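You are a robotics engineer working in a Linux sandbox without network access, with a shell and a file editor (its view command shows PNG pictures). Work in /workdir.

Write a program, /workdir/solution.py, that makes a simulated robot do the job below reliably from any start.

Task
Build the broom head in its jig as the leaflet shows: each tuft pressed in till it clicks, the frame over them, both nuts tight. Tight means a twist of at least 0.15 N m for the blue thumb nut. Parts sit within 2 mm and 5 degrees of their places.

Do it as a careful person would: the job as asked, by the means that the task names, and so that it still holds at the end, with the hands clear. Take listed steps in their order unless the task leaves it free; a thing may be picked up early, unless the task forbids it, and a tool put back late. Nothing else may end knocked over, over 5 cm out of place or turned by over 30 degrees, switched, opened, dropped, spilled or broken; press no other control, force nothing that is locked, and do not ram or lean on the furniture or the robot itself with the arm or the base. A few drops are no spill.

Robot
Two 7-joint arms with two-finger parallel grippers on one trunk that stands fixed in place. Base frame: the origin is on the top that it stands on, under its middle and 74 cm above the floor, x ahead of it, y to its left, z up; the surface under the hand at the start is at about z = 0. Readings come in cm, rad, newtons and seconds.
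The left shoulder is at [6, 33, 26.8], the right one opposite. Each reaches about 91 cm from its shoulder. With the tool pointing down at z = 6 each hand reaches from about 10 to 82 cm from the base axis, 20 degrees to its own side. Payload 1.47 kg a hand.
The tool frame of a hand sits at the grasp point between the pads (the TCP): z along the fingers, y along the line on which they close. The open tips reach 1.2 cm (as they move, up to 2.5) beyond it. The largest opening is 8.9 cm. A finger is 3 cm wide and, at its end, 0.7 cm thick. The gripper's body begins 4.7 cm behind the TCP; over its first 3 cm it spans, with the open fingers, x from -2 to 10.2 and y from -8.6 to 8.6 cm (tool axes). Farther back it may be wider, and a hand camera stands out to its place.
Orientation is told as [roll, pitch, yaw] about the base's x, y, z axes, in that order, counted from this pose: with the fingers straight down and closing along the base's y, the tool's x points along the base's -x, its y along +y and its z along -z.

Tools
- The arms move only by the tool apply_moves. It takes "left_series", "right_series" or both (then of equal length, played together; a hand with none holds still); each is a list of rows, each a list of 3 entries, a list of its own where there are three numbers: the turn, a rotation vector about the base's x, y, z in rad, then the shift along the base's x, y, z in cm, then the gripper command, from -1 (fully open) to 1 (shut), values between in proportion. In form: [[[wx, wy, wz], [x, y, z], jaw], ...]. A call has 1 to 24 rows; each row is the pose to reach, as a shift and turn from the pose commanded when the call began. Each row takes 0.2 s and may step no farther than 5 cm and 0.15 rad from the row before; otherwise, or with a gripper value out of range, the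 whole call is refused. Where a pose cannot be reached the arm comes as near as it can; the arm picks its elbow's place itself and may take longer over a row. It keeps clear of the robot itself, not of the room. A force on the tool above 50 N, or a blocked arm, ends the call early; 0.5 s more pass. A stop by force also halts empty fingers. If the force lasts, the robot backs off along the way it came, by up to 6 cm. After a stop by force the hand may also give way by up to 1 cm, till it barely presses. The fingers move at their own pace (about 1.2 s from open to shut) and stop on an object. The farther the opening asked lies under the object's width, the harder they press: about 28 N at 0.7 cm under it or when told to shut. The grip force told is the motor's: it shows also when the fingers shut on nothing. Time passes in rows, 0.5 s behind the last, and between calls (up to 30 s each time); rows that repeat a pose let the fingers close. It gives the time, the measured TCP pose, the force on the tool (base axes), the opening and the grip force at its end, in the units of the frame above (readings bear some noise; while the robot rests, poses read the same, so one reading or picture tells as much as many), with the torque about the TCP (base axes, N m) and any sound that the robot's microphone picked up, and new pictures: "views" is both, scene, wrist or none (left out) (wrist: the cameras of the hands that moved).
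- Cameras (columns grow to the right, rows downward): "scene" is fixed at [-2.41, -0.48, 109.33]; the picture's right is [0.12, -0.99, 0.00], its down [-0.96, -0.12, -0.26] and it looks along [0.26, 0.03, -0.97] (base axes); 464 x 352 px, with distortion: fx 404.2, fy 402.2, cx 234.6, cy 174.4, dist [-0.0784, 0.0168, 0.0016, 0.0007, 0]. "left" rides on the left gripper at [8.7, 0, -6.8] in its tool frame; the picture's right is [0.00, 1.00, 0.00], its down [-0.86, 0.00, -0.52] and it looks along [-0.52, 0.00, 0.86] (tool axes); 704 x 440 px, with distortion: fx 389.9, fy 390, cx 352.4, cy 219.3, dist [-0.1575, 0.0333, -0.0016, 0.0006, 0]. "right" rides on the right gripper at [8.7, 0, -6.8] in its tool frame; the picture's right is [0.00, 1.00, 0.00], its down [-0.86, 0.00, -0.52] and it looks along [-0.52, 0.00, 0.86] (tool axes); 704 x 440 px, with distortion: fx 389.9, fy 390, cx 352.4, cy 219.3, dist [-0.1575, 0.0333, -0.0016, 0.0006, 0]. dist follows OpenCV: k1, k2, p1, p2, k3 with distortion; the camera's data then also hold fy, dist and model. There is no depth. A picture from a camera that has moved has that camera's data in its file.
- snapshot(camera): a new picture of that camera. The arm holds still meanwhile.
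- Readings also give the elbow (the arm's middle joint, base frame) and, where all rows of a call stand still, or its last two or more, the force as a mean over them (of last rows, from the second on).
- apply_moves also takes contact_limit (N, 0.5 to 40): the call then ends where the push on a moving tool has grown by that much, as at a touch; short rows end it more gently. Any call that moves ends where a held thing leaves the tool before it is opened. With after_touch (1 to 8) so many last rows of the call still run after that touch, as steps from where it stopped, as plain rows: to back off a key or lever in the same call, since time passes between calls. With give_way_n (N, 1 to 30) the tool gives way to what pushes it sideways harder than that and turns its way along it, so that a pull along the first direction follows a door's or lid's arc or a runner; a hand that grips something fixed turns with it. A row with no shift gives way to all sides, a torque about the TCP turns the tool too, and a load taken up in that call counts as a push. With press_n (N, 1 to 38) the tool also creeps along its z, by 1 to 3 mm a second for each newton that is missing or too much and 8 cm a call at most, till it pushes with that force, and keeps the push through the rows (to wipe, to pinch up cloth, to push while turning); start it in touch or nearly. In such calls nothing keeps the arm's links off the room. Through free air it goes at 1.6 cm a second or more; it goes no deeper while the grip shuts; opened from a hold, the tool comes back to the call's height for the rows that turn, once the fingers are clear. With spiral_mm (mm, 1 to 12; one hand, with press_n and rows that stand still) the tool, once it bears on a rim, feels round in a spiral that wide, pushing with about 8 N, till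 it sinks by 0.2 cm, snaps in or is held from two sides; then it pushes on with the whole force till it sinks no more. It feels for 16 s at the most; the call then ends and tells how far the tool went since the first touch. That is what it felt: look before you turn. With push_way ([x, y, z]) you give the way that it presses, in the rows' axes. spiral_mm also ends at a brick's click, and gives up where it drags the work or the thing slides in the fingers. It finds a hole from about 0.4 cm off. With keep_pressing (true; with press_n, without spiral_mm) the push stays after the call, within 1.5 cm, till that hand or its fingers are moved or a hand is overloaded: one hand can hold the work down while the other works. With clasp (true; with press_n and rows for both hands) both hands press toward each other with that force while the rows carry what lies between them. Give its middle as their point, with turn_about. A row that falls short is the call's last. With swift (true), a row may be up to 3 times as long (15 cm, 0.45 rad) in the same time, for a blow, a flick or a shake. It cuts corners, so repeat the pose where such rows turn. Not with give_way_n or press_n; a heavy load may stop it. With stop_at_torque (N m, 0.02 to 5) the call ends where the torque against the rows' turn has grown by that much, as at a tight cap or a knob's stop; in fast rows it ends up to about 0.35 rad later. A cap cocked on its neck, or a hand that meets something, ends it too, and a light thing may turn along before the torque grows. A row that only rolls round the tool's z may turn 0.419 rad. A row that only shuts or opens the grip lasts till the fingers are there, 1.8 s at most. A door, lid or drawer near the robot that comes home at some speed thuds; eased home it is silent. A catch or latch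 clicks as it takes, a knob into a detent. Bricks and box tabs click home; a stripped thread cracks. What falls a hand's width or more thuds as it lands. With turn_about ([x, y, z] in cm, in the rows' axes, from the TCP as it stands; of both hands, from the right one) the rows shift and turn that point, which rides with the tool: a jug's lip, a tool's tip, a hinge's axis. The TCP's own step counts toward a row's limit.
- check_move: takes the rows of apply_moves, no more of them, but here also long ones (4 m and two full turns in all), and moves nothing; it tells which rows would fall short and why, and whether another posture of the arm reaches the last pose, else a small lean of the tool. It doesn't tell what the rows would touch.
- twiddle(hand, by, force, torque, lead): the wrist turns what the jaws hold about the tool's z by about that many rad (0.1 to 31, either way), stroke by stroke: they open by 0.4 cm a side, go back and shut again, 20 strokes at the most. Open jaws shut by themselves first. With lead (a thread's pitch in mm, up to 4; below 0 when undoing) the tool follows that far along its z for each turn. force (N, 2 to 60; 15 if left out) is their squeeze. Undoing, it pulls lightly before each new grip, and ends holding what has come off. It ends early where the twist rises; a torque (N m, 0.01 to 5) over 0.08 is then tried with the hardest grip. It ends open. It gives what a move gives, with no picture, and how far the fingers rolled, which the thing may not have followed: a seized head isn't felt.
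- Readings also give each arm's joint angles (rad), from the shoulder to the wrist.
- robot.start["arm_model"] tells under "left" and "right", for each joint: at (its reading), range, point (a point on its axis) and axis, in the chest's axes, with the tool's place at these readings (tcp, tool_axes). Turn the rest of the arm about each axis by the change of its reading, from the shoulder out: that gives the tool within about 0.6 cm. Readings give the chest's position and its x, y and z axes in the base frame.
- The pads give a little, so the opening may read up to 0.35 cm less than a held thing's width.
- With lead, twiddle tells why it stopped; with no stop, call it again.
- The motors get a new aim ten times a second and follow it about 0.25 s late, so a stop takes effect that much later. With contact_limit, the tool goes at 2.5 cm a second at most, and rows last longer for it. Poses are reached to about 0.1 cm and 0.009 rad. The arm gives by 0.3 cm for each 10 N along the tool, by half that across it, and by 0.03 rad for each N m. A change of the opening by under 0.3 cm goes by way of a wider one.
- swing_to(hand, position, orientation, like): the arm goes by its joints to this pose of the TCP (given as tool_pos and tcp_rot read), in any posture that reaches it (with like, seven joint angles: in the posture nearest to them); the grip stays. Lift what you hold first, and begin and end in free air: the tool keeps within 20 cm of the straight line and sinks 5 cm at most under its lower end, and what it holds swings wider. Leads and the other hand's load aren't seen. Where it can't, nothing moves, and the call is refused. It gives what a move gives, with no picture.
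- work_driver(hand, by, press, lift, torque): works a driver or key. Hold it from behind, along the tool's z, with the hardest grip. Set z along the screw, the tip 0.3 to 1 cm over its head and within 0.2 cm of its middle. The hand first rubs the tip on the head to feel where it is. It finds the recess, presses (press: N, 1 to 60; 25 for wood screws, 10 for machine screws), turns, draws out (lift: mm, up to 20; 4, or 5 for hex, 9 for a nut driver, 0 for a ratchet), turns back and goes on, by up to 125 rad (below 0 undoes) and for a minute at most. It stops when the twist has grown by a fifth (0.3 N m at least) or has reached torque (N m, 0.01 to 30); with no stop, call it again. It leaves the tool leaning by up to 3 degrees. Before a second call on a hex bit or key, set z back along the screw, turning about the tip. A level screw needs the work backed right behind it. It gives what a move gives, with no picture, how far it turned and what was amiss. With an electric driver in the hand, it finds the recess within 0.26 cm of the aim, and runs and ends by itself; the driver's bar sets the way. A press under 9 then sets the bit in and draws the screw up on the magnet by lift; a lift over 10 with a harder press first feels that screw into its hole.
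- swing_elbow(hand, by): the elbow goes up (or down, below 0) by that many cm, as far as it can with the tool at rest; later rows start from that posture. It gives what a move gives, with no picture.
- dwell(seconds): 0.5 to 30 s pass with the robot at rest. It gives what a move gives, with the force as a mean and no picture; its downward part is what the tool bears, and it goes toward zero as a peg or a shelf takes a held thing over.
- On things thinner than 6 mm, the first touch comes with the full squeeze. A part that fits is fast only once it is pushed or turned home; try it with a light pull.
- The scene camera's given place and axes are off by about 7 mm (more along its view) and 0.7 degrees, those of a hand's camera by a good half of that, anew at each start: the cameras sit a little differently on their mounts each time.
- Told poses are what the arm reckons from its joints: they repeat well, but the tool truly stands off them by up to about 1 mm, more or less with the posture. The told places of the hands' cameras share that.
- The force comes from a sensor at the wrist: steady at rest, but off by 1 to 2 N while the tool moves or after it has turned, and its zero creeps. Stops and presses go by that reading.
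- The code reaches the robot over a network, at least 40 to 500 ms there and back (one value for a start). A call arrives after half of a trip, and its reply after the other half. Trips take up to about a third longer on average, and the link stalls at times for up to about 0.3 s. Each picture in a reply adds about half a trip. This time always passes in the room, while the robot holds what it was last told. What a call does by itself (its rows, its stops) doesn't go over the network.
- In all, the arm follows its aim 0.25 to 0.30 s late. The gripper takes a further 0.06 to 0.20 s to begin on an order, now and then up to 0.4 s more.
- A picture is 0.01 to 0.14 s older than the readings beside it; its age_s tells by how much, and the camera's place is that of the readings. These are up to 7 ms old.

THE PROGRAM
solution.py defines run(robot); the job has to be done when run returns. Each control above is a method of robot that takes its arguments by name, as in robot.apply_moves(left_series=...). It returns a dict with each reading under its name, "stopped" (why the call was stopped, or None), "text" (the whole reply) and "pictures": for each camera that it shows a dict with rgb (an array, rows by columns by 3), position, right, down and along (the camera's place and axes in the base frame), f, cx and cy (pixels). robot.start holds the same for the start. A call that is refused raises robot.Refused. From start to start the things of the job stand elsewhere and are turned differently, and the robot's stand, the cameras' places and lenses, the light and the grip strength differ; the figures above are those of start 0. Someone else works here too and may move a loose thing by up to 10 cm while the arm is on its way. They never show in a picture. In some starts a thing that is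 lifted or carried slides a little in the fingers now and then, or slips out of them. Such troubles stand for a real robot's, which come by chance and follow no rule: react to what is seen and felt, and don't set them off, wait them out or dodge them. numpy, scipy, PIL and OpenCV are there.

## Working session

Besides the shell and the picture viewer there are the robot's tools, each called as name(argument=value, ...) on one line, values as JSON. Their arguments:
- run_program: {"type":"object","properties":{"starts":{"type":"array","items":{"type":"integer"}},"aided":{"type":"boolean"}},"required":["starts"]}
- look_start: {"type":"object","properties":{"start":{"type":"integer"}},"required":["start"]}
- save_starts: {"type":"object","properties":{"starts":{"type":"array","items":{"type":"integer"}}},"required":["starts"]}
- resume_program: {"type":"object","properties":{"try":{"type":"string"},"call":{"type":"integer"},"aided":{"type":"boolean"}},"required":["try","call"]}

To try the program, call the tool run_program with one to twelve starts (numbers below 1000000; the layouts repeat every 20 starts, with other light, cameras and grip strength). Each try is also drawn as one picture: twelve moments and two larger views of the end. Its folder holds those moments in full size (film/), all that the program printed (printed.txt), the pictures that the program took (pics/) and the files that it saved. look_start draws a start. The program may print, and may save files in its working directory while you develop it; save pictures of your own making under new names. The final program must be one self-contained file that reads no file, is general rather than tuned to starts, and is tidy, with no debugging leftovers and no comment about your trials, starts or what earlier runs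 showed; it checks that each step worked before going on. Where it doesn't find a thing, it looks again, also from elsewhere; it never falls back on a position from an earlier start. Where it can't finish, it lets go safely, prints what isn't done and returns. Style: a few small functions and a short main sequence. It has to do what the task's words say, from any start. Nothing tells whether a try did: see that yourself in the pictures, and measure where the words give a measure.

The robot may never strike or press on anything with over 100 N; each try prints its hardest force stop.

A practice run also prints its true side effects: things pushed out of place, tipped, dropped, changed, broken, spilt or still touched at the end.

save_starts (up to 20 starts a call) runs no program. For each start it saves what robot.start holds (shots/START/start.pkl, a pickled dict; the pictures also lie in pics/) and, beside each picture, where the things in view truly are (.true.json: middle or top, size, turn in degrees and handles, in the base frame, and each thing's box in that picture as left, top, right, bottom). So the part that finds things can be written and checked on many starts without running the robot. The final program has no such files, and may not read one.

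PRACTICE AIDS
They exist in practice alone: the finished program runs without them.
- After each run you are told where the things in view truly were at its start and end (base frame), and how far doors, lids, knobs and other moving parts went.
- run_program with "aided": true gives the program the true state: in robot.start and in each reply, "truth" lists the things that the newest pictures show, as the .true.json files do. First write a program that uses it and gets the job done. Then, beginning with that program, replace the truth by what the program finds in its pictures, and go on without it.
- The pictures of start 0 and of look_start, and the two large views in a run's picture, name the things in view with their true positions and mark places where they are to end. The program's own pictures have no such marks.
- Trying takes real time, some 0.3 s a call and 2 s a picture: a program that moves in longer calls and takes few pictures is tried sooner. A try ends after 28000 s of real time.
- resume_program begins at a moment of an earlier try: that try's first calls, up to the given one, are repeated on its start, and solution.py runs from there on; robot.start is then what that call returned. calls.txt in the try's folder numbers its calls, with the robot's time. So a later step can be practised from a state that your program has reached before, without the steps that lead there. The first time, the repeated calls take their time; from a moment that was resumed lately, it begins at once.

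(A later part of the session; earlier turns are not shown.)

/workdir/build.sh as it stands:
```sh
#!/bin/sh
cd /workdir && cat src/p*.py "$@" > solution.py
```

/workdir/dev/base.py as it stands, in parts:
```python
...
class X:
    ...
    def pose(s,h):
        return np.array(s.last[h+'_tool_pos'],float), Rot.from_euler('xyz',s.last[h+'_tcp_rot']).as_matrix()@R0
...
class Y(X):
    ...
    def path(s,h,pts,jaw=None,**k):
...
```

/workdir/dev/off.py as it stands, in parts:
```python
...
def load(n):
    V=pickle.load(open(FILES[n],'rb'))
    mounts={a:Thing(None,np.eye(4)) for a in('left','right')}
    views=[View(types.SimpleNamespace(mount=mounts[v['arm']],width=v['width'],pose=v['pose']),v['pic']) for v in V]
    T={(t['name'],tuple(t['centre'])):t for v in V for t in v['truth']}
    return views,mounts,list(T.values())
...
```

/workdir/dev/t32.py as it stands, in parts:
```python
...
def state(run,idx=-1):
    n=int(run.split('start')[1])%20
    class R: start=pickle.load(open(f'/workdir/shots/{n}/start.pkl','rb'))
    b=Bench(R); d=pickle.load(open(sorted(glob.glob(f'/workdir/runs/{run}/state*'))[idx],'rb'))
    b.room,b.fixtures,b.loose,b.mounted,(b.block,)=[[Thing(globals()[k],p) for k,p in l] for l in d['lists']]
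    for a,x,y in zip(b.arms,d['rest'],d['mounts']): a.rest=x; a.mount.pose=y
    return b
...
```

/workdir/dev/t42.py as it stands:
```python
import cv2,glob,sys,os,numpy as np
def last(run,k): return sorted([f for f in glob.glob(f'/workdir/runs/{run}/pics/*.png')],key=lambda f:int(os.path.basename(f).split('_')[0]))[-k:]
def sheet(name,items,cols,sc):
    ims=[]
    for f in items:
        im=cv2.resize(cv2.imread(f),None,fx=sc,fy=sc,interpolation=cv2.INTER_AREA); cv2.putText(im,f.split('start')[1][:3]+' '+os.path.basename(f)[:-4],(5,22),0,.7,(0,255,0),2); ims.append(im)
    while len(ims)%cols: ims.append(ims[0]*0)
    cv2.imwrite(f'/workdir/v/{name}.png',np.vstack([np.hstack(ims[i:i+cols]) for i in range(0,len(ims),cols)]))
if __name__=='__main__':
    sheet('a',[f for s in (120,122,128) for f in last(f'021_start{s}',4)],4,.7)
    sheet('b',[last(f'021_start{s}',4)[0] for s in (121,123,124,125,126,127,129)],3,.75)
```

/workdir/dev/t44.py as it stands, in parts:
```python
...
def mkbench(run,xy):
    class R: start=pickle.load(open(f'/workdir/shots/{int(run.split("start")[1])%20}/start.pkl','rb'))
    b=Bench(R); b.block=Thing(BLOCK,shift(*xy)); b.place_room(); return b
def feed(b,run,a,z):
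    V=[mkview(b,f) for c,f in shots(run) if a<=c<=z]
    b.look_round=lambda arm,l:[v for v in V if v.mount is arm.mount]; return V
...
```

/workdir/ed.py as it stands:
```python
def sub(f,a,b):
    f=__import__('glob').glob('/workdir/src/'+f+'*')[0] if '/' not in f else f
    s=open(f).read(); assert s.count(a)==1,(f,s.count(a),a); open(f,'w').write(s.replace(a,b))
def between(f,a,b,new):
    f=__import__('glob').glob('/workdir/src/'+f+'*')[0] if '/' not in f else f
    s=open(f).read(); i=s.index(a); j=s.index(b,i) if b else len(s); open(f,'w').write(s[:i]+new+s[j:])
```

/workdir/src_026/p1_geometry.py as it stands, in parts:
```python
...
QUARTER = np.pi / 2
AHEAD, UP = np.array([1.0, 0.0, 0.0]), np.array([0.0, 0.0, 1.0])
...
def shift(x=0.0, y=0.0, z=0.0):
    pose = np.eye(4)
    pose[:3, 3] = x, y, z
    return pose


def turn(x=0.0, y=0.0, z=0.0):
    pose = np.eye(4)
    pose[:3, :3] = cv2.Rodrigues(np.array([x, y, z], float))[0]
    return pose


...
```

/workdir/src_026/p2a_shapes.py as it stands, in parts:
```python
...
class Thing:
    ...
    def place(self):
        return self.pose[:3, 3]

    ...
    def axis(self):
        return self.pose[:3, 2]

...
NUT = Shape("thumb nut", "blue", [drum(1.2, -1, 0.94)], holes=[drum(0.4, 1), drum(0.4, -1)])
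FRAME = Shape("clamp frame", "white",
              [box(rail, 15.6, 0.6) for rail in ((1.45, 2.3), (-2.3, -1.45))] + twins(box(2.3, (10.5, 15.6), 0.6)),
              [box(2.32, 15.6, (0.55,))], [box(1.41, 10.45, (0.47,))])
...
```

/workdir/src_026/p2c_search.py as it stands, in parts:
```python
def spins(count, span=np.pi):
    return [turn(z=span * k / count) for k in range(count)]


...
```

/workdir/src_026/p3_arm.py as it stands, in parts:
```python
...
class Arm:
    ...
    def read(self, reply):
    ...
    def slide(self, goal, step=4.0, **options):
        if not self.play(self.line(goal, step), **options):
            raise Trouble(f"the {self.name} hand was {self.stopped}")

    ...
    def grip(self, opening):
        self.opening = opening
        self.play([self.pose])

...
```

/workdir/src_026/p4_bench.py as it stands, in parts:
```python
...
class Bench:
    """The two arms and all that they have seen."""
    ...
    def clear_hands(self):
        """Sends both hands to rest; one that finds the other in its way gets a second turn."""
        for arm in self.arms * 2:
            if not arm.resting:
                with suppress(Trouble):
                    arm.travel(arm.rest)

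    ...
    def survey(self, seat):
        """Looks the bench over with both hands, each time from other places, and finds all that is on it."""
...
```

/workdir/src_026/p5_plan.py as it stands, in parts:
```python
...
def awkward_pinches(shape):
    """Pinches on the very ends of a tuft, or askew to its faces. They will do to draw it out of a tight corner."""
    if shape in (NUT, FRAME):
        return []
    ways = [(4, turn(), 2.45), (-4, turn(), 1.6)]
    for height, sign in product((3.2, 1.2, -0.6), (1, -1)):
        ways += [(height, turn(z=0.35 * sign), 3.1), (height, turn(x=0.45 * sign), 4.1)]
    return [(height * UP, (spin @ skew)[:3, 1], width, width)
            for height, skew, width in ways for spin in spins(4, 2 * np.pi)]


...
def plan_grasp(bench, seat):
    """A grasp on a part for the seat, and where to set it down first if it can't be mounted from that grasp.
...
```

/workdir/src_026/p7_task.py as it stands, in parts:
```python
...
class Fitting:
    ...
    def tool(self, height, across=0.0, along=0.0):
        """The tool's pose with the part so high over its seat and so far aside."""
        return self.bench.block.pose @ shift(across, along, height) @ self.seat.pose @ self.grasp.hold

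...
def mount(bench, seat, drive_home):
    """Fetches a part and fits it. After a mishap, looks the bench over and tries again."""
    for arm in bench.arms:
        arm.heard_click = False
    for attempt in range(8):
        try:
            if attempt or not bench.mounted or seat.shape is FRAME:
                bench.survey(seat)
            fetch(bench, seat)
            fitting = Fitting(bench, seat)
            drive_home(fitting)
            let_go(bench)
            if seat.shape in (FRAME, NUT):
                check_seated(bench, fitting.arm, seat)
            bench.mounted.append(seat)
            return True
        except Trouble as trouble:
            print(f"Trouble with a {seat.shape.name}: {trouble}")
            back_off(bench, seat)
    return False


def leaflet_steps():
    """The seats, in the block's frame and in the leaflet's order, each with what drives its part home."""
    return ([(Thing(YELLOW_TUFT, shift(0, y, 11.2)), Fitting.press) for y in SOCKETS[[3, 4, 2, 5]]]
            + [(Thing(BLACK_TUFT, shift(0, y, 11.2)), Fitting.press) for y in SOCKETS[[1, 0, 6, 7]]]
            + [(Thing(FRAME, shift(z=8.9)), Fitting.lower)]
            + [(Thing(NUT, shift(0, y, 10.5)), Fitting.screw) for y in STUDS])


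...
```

View /workdir/v/a.png

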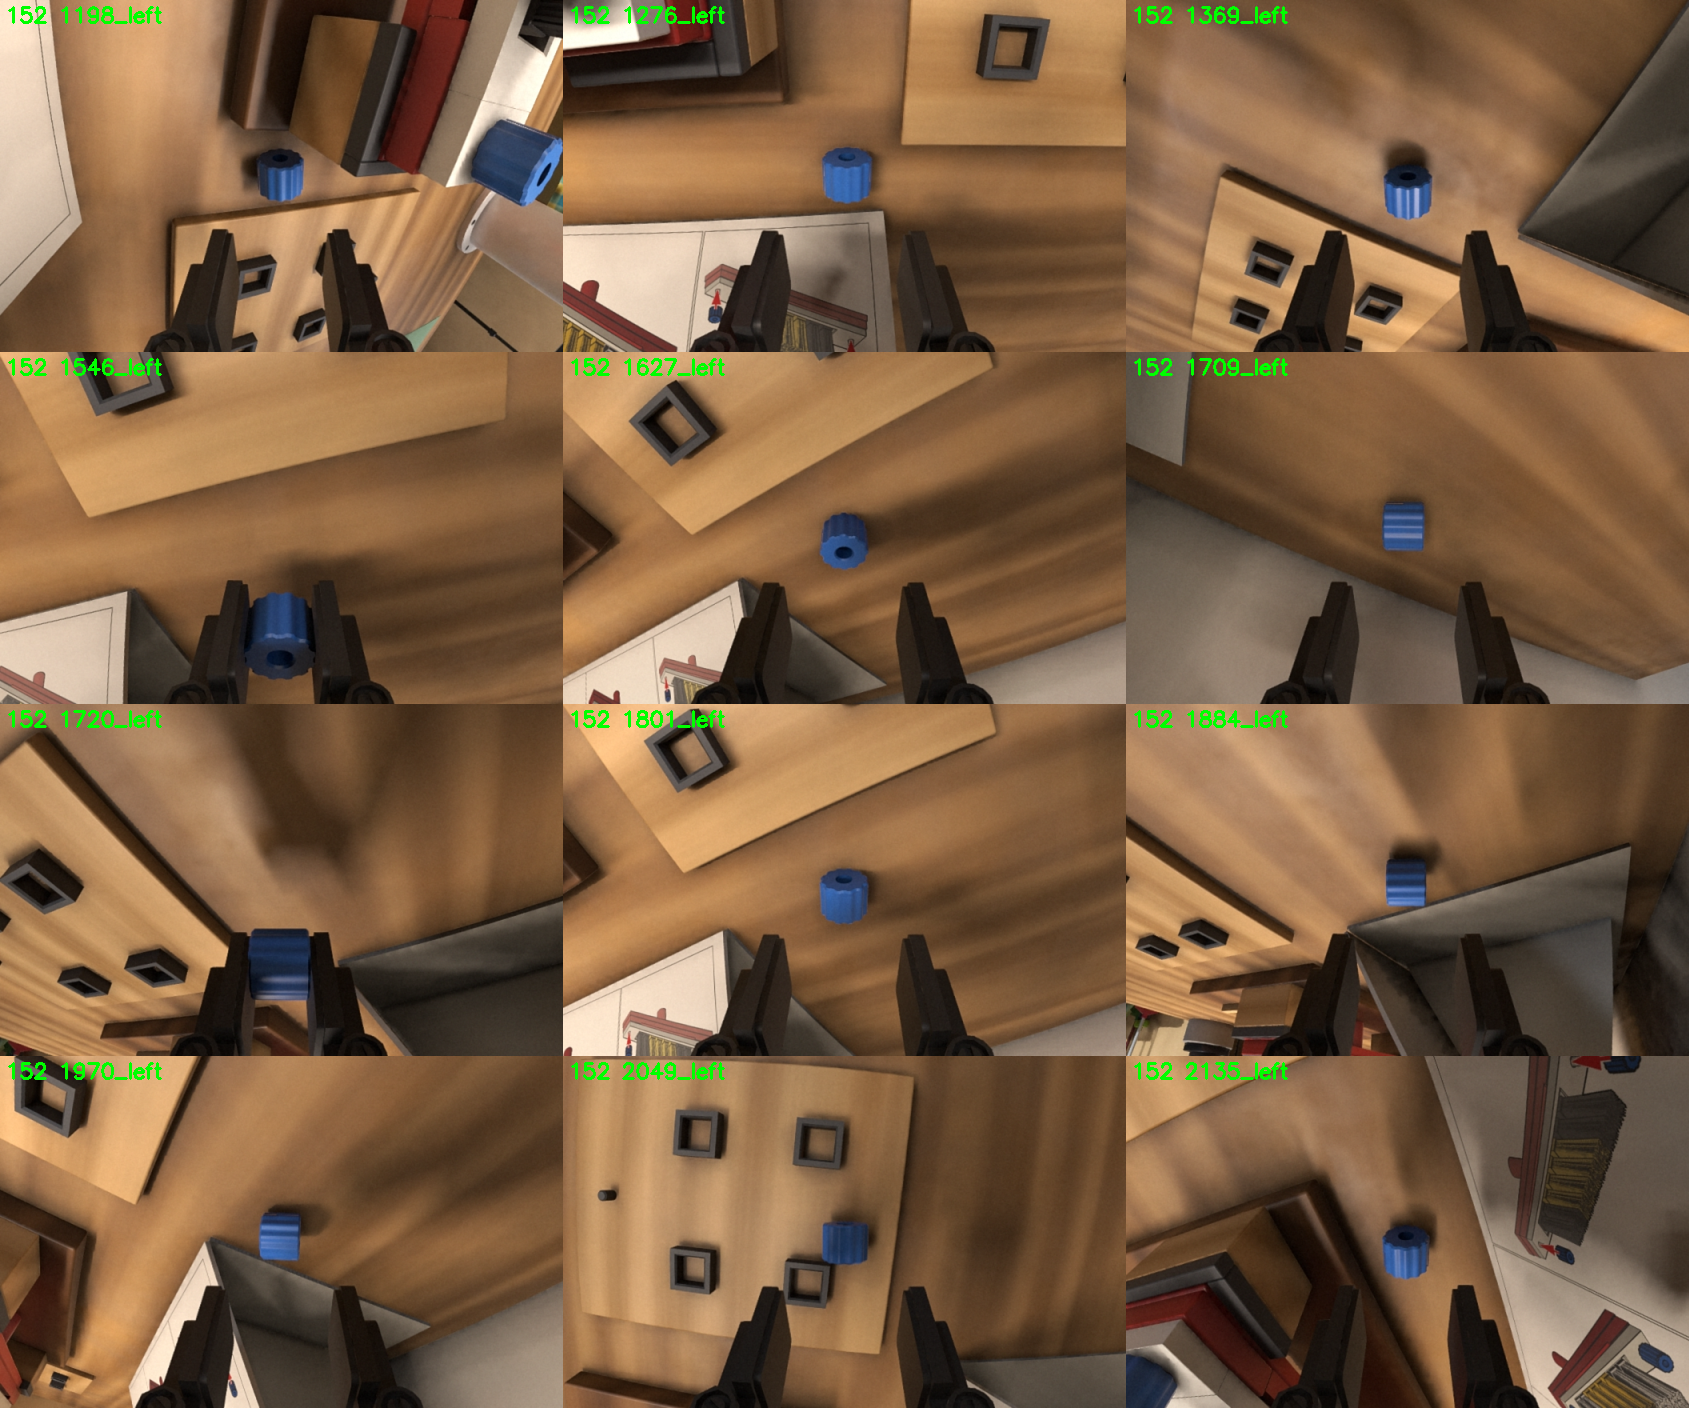

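```bash
cd /workdir && python3 - <<'E'
from ed import *
sub('p5','''    """Pinches on the very ends of a tuft, or askew to its faces. They will do to draw it out of a tight corner."""
    if shape in (NUT, FRAME):
        return []
    ways = [(4, turn(), 2.45), (-4, turn(), 1.6)]
    for height, sign in product((3.2, 1.2, -0.6), (1, -1)):
        ways += [(height, turn(z=0.35 * sign), 3.1), (height, turn(x=0.45 * sign), 4.1)]
    return [(height * UP, (spin @ skew)[:3, 1], width, width)
            for height, skew, width in ways for spin in spins(4, 2 * np.pi)]
''','''    """Pinches on a tuft's tips, on its flange or askew to its faces. They will do to draw it out of a tight corner."""
    if shape in (NUT, FRAME):
        return []
    ways = [(4, turn(), 2.45), (4, turn(z=QUARTER), 2.25), (-3.15, turn(), 3.8), (-3.15, turn(z=QUARTER), 2.4)]
    for height, side, sign in product((3.2, 1.2, -0.6), spins(2), (1, -1)):
        ways += [(height, side @ turn(z=0.35 * sign), 3.1), (height, side @ turn(x=0.45 * sign), 4.1)]
    return [(height * UP, sign * skew[:3, 1], width, width) for height, skew, width in ways for sign in (1, -1)]
''')
sub('p7','for attempt in range(8):','for attempt in range(12):')
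E
grep -l "awkward\|drawn_out\|UNDER" dev/t*.py; for f in dev/t3[3-6].py; do echo "== $f"; head -c 1500 $f; done; cat par.sh; nproc
```

```text
dev/t33.py
dev/t41.py
== dev/t33.py
exec(open('/workdir/dev/t32.py').read())
b=state('018_start95'); q=[p for p in b.loose if p.shape is YELLOW_TUFT]
G=[g for g in slanting_grasps(q,square_pinches) if crowding(b,g,g.part.pose)<np.inf]
for g in sorted(G,key=lambda g:g.effort)[:12]:
    t=time.time(); c=drawn_out(b,g); print(g.effort, c is not None and offset(g.part.pose,c),time.time()-t)
== dev/t34.py
import glob,pickle,numpy as np,sys
np.set_printoptions(suppress=True,precision=2)
for d in sorted(glob.glob('/workdir/runs/01[56]_*')):
    if 'is built' not in open(d+'/printed.txt').read(): continue
    V=sorted(glob.glob(d+'/v*.pkl')); get=lambda f,k:[t for t in pickle.load(open(f,'rb'))['truth'] or [] if k in t['name']]
    first=lambda fs,k:next((x[0] for x in (get(f,k) for f in fs) if x),None)
    b0=first(V[:5],'block'); b1=first(V[::-1][:4],'block'); fr=first(V[::-1][:4],'frame')
    print(d[-11:],'block moved',b1 and np.subtract(b1['centre'],b0['centre']),b1 and b1['yaw'],'frame-block0',np.subtract(fr['centre'],b0['centre']),fr['yaw'])
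== dev/t35.py
exec(open('/workdir/dev/t32.py').read())
for run in sys.argv[1:]:
  b=state(run,8); f=[p for p in b.loose if p.shape is FRAME][0]; seat=leaflet_steps()[8][0]
  for P in (shift(-7,1,3.4),shift(-6,-3,3.4),shift(8.5,2,.6),shift(-17,0,.6),shift(-5,0,3.9)@turn(y=QUARTER),shift(-16,3,2.3)@turn(y=QUARTER),shift(5.9,0,2.2),shift(-12,2,3.4)@turn(z=.3)):
    f.pose=b.block.pose@P; t0=time.time()
    try: g,sp=plan_grasp(b,seat); print(run,P[:3,3],g.arm.name,'w',g.width,'e%.1f'%g.effort,g.hold[:3,3],(f.pose@g.hold)[:3,2],sp is not None and sp[:3,2],end=' ')
    except Trouble: print(run,P[:3,3],'FAIL',end=' ')
    print('%.0fs'%(time.time()-t0),flush=True)
== dev/t36.py
exec(open('/workdir/dev/t32.py').read())
import collections
for run,P in (('016_start81',shift(-7,1,3.4)),('016_start94',shift(-12,2,3.4)@turn(z=.3)),('016_start81',shift(-16,3,2.3)@turn(y=QUARTER))):
    b=state(run,8); f=[p for p in b.loose if p.shape is FRAME][0]; f.pose=b.block.pose@P
    G=list(slanting_grasps([f],square_pinches)); R=sorted([g for g in G if stood_up(g) is not None],key=lambda g:g.effort)
    C=[g for g in R if crowding(b,g,f.pose)<np.inf]; W=list(islice(workable(b,C,b.arms),8))
    print(run,len(b.mounted),len(G),len(R),len(C),len(W),[find_spot(b,stood_up(g),[g],b.arms) is not None for g in W])
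    for g in (W or R)[:4]:
        pose=shift(*moved(b.block.pose,[-9.5,0,2.8]))@stood_up(g) if W else f.pose
        H=hand_points(g.opening); Q=moved(pose@g.hold,H)
        print('  ',g.width,g.hold[:3,3],[(x.shape.name[:6],float(round(x.distance(Q).min(),2)),H[x.distance(Q).argmin()]) for x in b.things() if x is not f and x.distance(Q).min()<.5][:3])
#!/bin/sh
export OMP_NUM_THREADS=1 OPENBLAS_NUM_THREADS=1
(timeout 1500 python3 -u $1 0 1 2 3 4 5 6 7 8 9 > /tmp/a.txt 2>&1 & timeout 1500 python3 -u $1 10 11 12 13 14 15 16 17 18 19 > /tmp/b.txt 2>&1; wait); cat /tmp/a.txt /tmp/b.txt | sed 's/  */ /g'
2
```

```bash
cd /workdir && cat > dev/t52.py <<'E'
import sys; sys.path.insert(0,'/workdir/dev')
src=open('/workdir/dev/t44.py').read().split("if __name__")[0]; exec(src)
run='026_start144'
b=mkbench(run,(34.5,10)); st=[s for s,_ in leaflet_steps()]
for s in st[:8]: s.pose=s.pose@turn(z=QUARTER)
feed(b,run,11,76); b.survey(st[0]); b.mounted=st[:7]
V=feed(b,run,762,834); b.survey(st[7])
g,sp=plan_grasp(b,st[7]); tool=g.part.pose@g.hold; print(g.arm.name,g.effort,g.width,g.room,tool[:3,3],tool[:3,2],g.hold[:3,3],sp[:3,3])
_N={v:k for k,v in list(globals().items()) if isinstance(v,Shape)}
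def _pack(ts): return [(_N[t.shape],t.pose.copy()) for t in ts]
pickle.dump(dict(lists=[_pack(x) for x in(b.room,b.fixtures,b.loose,b.mounted,[b.block])],rest=[a.rest for a in b.arms],mounts=[a.mount.pose for a in b.arms],surveys=b.surveys),open(f'/workdir/runs/{run}/state.pkl','wb'))
E
time python3 dev/t52.py; awk '$1>=746 && $1<=770' runs/026_start144/calls.txt; ls shots | tr '\n' ' '
```

```text
left 9.199957648275342 2.4 1.8 [47.88 42.12  3.3 ] [-0.07 -0.38 -0.92] [ 0.   -1.38 -4.41] [47.52 48.27  1.67]
746 1204.1 s snapshot
747 1205.8 s apply_moves
748 1206.8 s apply_moves
749 1207.8 s apply_moves
750 1212.1 s apply_moves
751 1214.0 s apply_moves
752 1215.3 s apply_moves
753 1216.9 s apply_moves
754 1245.0 s apply_moves
755 1246.2 s apply_moves
756 1251.8 s swing_to
757 1254.2 s apply_moves
758 1255.2 s apply_moves
759 1255.4 s snapshot
760 1256.5 s apply_moves
761 1259.5 s apply_moves
762 1260.5 s apply_moves
763 1261.4 s apply_moves
764 1262.4 s apply_moves
765 1264.0 s apply_moves
766 1265.4 s apply_moves
767 1267.0 s apply_moves
768 1268.8 s apply_moves
769 1271.4 s swing_to
770 1272.4 s apply_moves
0 1 10 11 12 13 14 15 16 17 18 19 2 3 4 5 6 7 8 9 real	1m8.520s
user	1m9.013s
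sys	0m0.296s
```

```bash
cd /workdir && cat > dev/resume144.py <<'E'

# ---- dev: resume from a saved state
import pickle as _pk
_take=take
def take(b,g):
    print('take',g.arm.name,g.part.place.round(1),g.part.axis.round(2),'expected width',g.width)
    try: _take(b,g)
    finally: print('  opening',g.arm.width)
def run(robot):
    print('opening at the old grip',robot.start['left_grip_width'],robot.start['left_finger_force'])
    robot.start.setdefault('arm_model',_pk.load(open('/workdir/shots/4/start.pkl','rb'))['arm_model'])
    b=Bench(robot); d=_pk.load(open('/workdir/runs/026_start144/state.pkl','rb'))
    b.room,b.fixtures,b.loose,b.mounted,(b.block,)=[[Thing(globals()[k],p) for k,p in l] for l in d['lists']]
    for a,x,y in zip(b.arms,d['rest'],d['mounts']): a.rest=x; a.mount.pose=y
    a=b.arms[0]; a.grip(3.4); a.slide(a.pose@shift(z=-4),step=1.0)
    step=leaflet_steps()[len(b.mounted)]; print(mount(b,*step)); b.clear_hands()
E
./build.sh dev/resume144.py; python3 -c "import solution"
```

```text
(no output)
```

resume_program(try="026_start144", call=765)

```text
start 144: the program ran to its end; ended at 3719 s after 1572 calls; force stops 0; side effects: none; picture: runs/027_start144/film.png
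truly, at the start (base frame, cm): white clamp frame middle [25.0, 10.0, 3.4], turned -90.0 degrees; black bristle tuft middle [23.5, 35.3, 5.2], turned -47.0 degrees; black bristle tuft middle [32.3, 51.6, 4.3], turned 6.0 degrees; black bristle tuft middle [45.9, 44.8, 4.3], turned -54.0 degrees; black bristle tuft middle [31.9, 32.2, 5.2], turned -134.0 degrees; yellow bristle tuft middle [11.7, 6.8, 4.3], turned -12.0 degrees; yellow bristle tuft middle [44.9, -34.9, 4.3], turned 114.0 degrees; yellow bristle tuft middle [8.6, -18.6, 4.3], turned 85.0 degrees; yellow bristle tuft middle [37.5, -10.4, 4.3], turned -67.0 degrees; blue thumb nut middle [15.3, 23.9, 1.0], turned 114.0 degrees; blue thumb nut middle [46.1, -27.8, 1.0], turned 109.0 degrees; red broom block middle [34.5, 10.0, 6.7], turned -90.0 degrees; yellow tuft board middle [32.5, -20.5, 1.0], turned -90.0 degrees; broom jig middle [30.5, 10.0, 3.4], turned -90.0 degrees; broom head leaflet middle [58.9, 18.0, 13.3], turned -89.0 degrees
truly, at the end (base frame, cm): white clamp frame middle [25.0, 10.1, 3.4], turned -90.0 degrees; black bristle tuft middle [34.4, 17.7, 11.9], turned 90.0 degrees; black bristle tuft middle [34.5, 2.1, 11.4], turned -90.0 degrees; black bristle tuft middle [34.5, 4.7, 11.5], turned 91.0 degrees; black bristle tuft middle [47.6, 46.5, 4.3], turned -90.0 degrees; yellow bristle tuft middle [34.5, 7.3, 11.6], turned -89.0 degrees; yellow bristle tuft middle [34.5, 9.9, 11.7], turned 90.0 degrees; yellow bristle tuft middle [34.5, 15.1, 11.8], turned -90.0 degrees; yellow bristle tuft middle [34.5, 12.5, 11.8], turned 90.0 degrees; blue thumb nut middle [15.3, 23.9, 1.0], turned 114.0 degrees; blue thumb nut middle [46.1, -27.8, 1.0], turned 109.0 degrees; orange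 t-shirt middle [36.1, 72.9, 3.5], its own corners (two of the hem, then the upper outer ends) [[33.3, 69.5, 0.6], [34.4, 75.3, 0.5], [32.9, 81.5, 0.5], [39.8, 68.1, 0.5]], the middle of its top edge [37.7, 78.5, 2.6], 20% lying open; blue washing tub middle [35.0, 73.0, 3.5], turned -90.0 degrees; black tuft board middle [32.5, 40.5, 1.0], turned -90.0 degrees; yellow tuft board middle [32.5, -20.5, 1.0], turned -90.0 degrees; dish cloth middle [6.6, 74.4, 0.0], its own corners [[-6.2, 87.4, 0.1], [-6.6, 62.5, 0.1], [18.6, 61.8, 0.1], [19.1, 86.7, 0.1]], 100% lying open
opening at the old grip 0.61 0.0
take left [47.2 37.9  1.6] [-0.16 -0.98 -0.07] expected width 2.4
  opening 4.22
Trouble with a black tuft: it is no longer where it was
take left [51.1 40.   1.2] [ 0.99 -0.16  0.03] expected width 3.8
  opening 3.81
take left [47.4 45.9  1.1] [-0.62 -0.79  0.01] expected width 2.45
  opening 2.48
take left [47.5 45.8  4.3] [0. 0. 1.] expected width 2.45
  opening 2.45
Trouble with a black tuft: the broom head is not where it was
take left [47.3 45.8  4.3] [0. 0. 1.] expected width 2.45
  opening 2.45
Trouble with a black tuft: the broom head is not where it was
take left [50.2 45.9  4.3] [ 0. -0.  1.] expected width 2.45
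  opening 2.45
Trouble with a black tuft: the left hand falls short
take left [47.5 46.1  4.3] [-0. -0.  1.] expected width 2.45
  opening 2.45
Trouble with a black tuft: the broom head is not where it was
take left [47.5 46.   4.3] [ 0. -0.  1.] expected width 2.45
  opening 2.45
Trouble with a black tuft: the broom head is not where it was
take left [47.4 45.9  4.3] [-0.  0.  1.] expected width 2.45
  opening 2.45
Trouble with a black tuft: the broom head is not where it was
take left [50.3 46.   4.3] [-0.  0.  1.] expected width 2.45
  opening 2.48
Trouble with a black tuft: the left hand falls short
take left [47.8 46.5  4.3] [-0.  0.  1.] expected width 2.45
  opening 2.48
Trouble with a black tuft: the broom head is not where it was
take left [47.5 46.   4.3] [ 0. -0.  1.] expected width 2.45
  opening 2.45
Trouble with a black tuft: the left hand falls short
take left [47.3 46.1  4.3] [-0.  0.  1.] expected width 2.45
  opening 2.45
Trouble with a black tuft: it does not go in
take left [47.9 43.3  1.1] [-0.02 -1.    0.01] expected width 2.45
  opening 2.01
take left [47.5 46.6  1.1] [ 0.49  0.87 -0.02] expected width 2.45
  opening 2.48
take left [47.5 46.5  4.3] [-0.  0.  1.] expected width 2.45
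  opening 2.45
Trouble with a black tuft: the left hand falls short
False
```

```bash
cd /workdir && ./build.sh && diff dev/solution_026.py solution.py; awk 'length>120' solution.py | wc -l; for d in runs/026_* runs/027_*; do echo $d $(wc -l < $d/calls.txt) $(stat -c %y $d/printed.txt | cut -c12-19) $(ls -t $d/pics/*.png | head -1 | xargs stat -c %y | cut -c12-19) $(ls -tr $d/pics/*.png | head -1 | xargs stat -c %y | cut -c12-19); done; ls runs/027_start144/film; python3 - <<'E'
import sys,glob,os; sys.path.insert(0,'dev')
from t42 import *
F=sorted(glob.glob('runs/027_start144/pics/*.png'),key=lambda f:int(os.path.basename(f).split('_')[0]))
print(len(F),[os.path.basename(f) for f in F[:8]])
G=[f for f in F if not os.path.basename(f).startswith('000')]
sheet('a',[os.path.abspath(f) for f in G[:6]]+['/workdir/runs/026_start144/pics/'+os.path.basename(f) for f in sorted(glob.glob('runs/026_start144/pics/8[2-4]?_*.png'))[:3]],3,.75)
E
```

```text
896c896
<     """Pinches on the very ends of a tuft, or askew to its faces. They will do to draw it out of a tight corner."""
---
>     """Pinches on a tuft's tips, on its flange or askew to its faces. They will do to draw it out of a tight corner."""
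899,903c899,902
<     ways = [(4, turn(), 2.45), (-4, turn(), 1.6)]
<     for height, sign in product((3.2, 1.2, -0.6), (1, -1)):
<         ways += [(height, turn(z=0.35 * sign), 3.1), (height, turn(x=0.45 * sign), 4.1)]
<     return [(height * UP, (spin @ skew)[:3, 1], width, width)
<             for height, skew, width in ways for spin in spins(4, 2 * np.pi)]
---
>     ways = [(4, turn(), 2.45), (4, turn(z=QUARTER), 2.25), (-3.15, turn(), 3.8), (-3.15, turn(z=QUARTER), 2.4)]
>     for height, side, sign in product((3.2, 1.2, -0.6), spins(2), (1, -1)):
>         ways += [(height, side @ turn(z=0.35 * sign), 3.1), (height, side @ turn(x=0.45 * sign), 4.1)]
>     return [(height * UP, sign * skew[:3, 1], width, width) for height, skew, width in ways for sign in (1, -1)]
1296c1295
<     for attempt in range(8):
---
>     for attempt in range(12):
0
runs/026_start140 1421 23:37:29 00:00:00 00:00:00
runs/026_start143 1730 23:46:05 00:00:00 00:00:00
runs/026_start144 1328 23:38:49 00:00:00 00:00:00
runs/026_start145 1284 23:31:22 00:00:00 00:00:00
runs/026_start146 1531 23:41:02 00:00:00 00:00:00
runs/026_start147 1093 23:26:22 00:00:00 00:00:00
runs/026_start149 1310 23:35:43 00:00:00 00:00:00
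runs/026_start151 1385 23:31:54 00:00:00 00:00:00
runs/026_start152 2290 00:06:08 00:00:00 00:00:00
runs/026_start153 1520 23:45:23 00:00:00 00:00:00
runs/026_start154 1561 23:44:51 00:00:00 00:00:00
runs/026_start157 1034 23:29:31 00:00:00 00:00:00
runs/027_start144 2337 01:08:30 00:00:00 00:00:00
00_0s.png
01_70s.png
02_183s.png
03_297s.png
04_599s.png
05_912s.png
06_1249s.png
07_1742s.png
08_2384s.png
09_2788s.png
10_3253s.png
11_3719s.png
286 ['832_left.png', '839_left.png', '844_left.png', '848_left.png', '852_left.png', '856_left.png', '860_left.png', '864_left.png']
```

View /workdir/v/a.png

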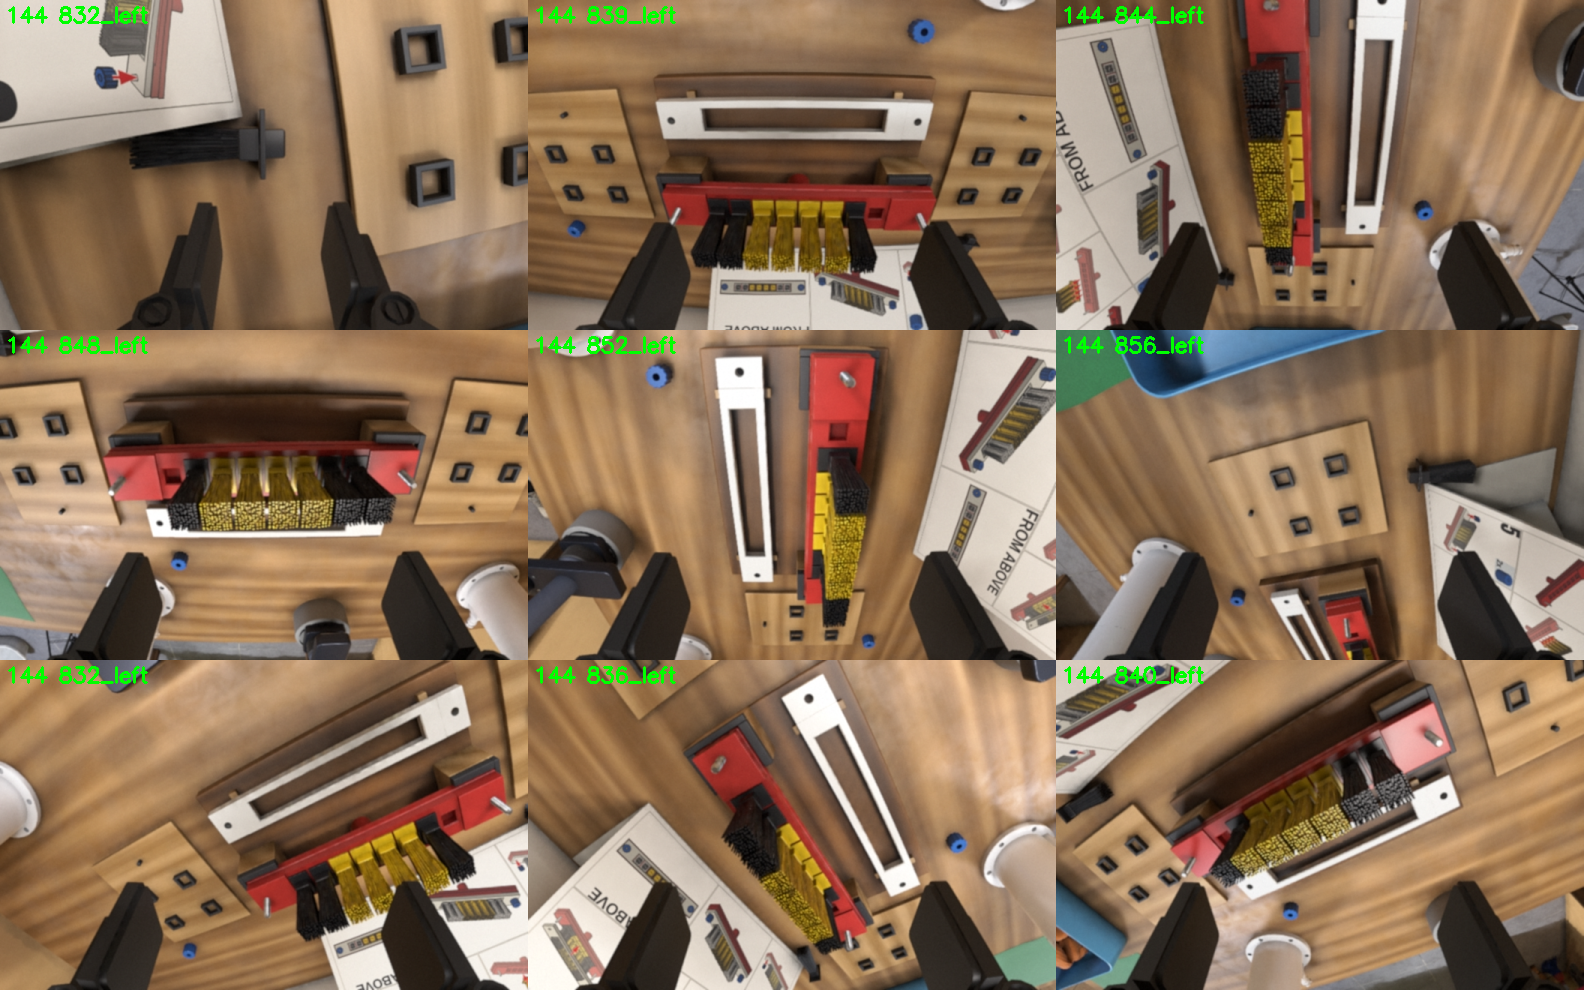

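```bash
cd /workdir; for d in runs/021_* runs/022_*; do echo $d $(wc -l < $d/calls.txt) $(stat -c %y $d/solution.py | cut -c12-16) $(stat -c %y $d/printed.txt | cut -c12-16); done; stat -c '%n %y' dev/solution_021.py; python3 -c "import solution"; md5sum solution.py; tail -8 solution.py; cp solution.py dev/solution_028.py
```

```text
runs/021_start120 1367 18:39 19:29
runs/021_start121 1064 18:38 19:22
runs/021_start122 1111 18:38 19:22
runs/021_start123 1216 18:38 19:22
runs/021_start124 1173 18:38 19:21
runs/021_start125 1106 18:38 19:24
runs/021_start126 1446 18:38 19:28
runs/021_start127 1220 18:39 19:23
runs/021_start128 1181 18:38 19:22
runs/021_start129 2010 18:38 19:42
runs/022_start130 1647 19:54 20:41
runs/022_start131 1674 19:54 20:51
runs/022_start132 1324 19:54 20:37
runs/022_start133 1280 19:54 20:40
runs/022_start134 2421 19:55 21:19
runs/022_start135 1422 19:54 20:46
runs/022_start136 1112 19:54 20:33
runs/022_start137 1289 19:54 20:39
runs/022_start138 999 19:54 20:28
runs/022_start139 1030 19:55 20:29
dev/solution_021.py 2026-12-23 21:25:59.037127335 +0000
47252051acd3c7015c085ace9657dce8  solution.py

def run(robot):
    bench, steps = Bench(robot), leaflet_steps()
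    bench.clear_hands()
    while steps and mount(bench, *steps[0]):
        steps.pop(0)
    bench.clear_hands()
    print("Not fitted: " + ", ".join(seat.shape.name for seat, _ in steps) if steps else "The broom head is built.")
```

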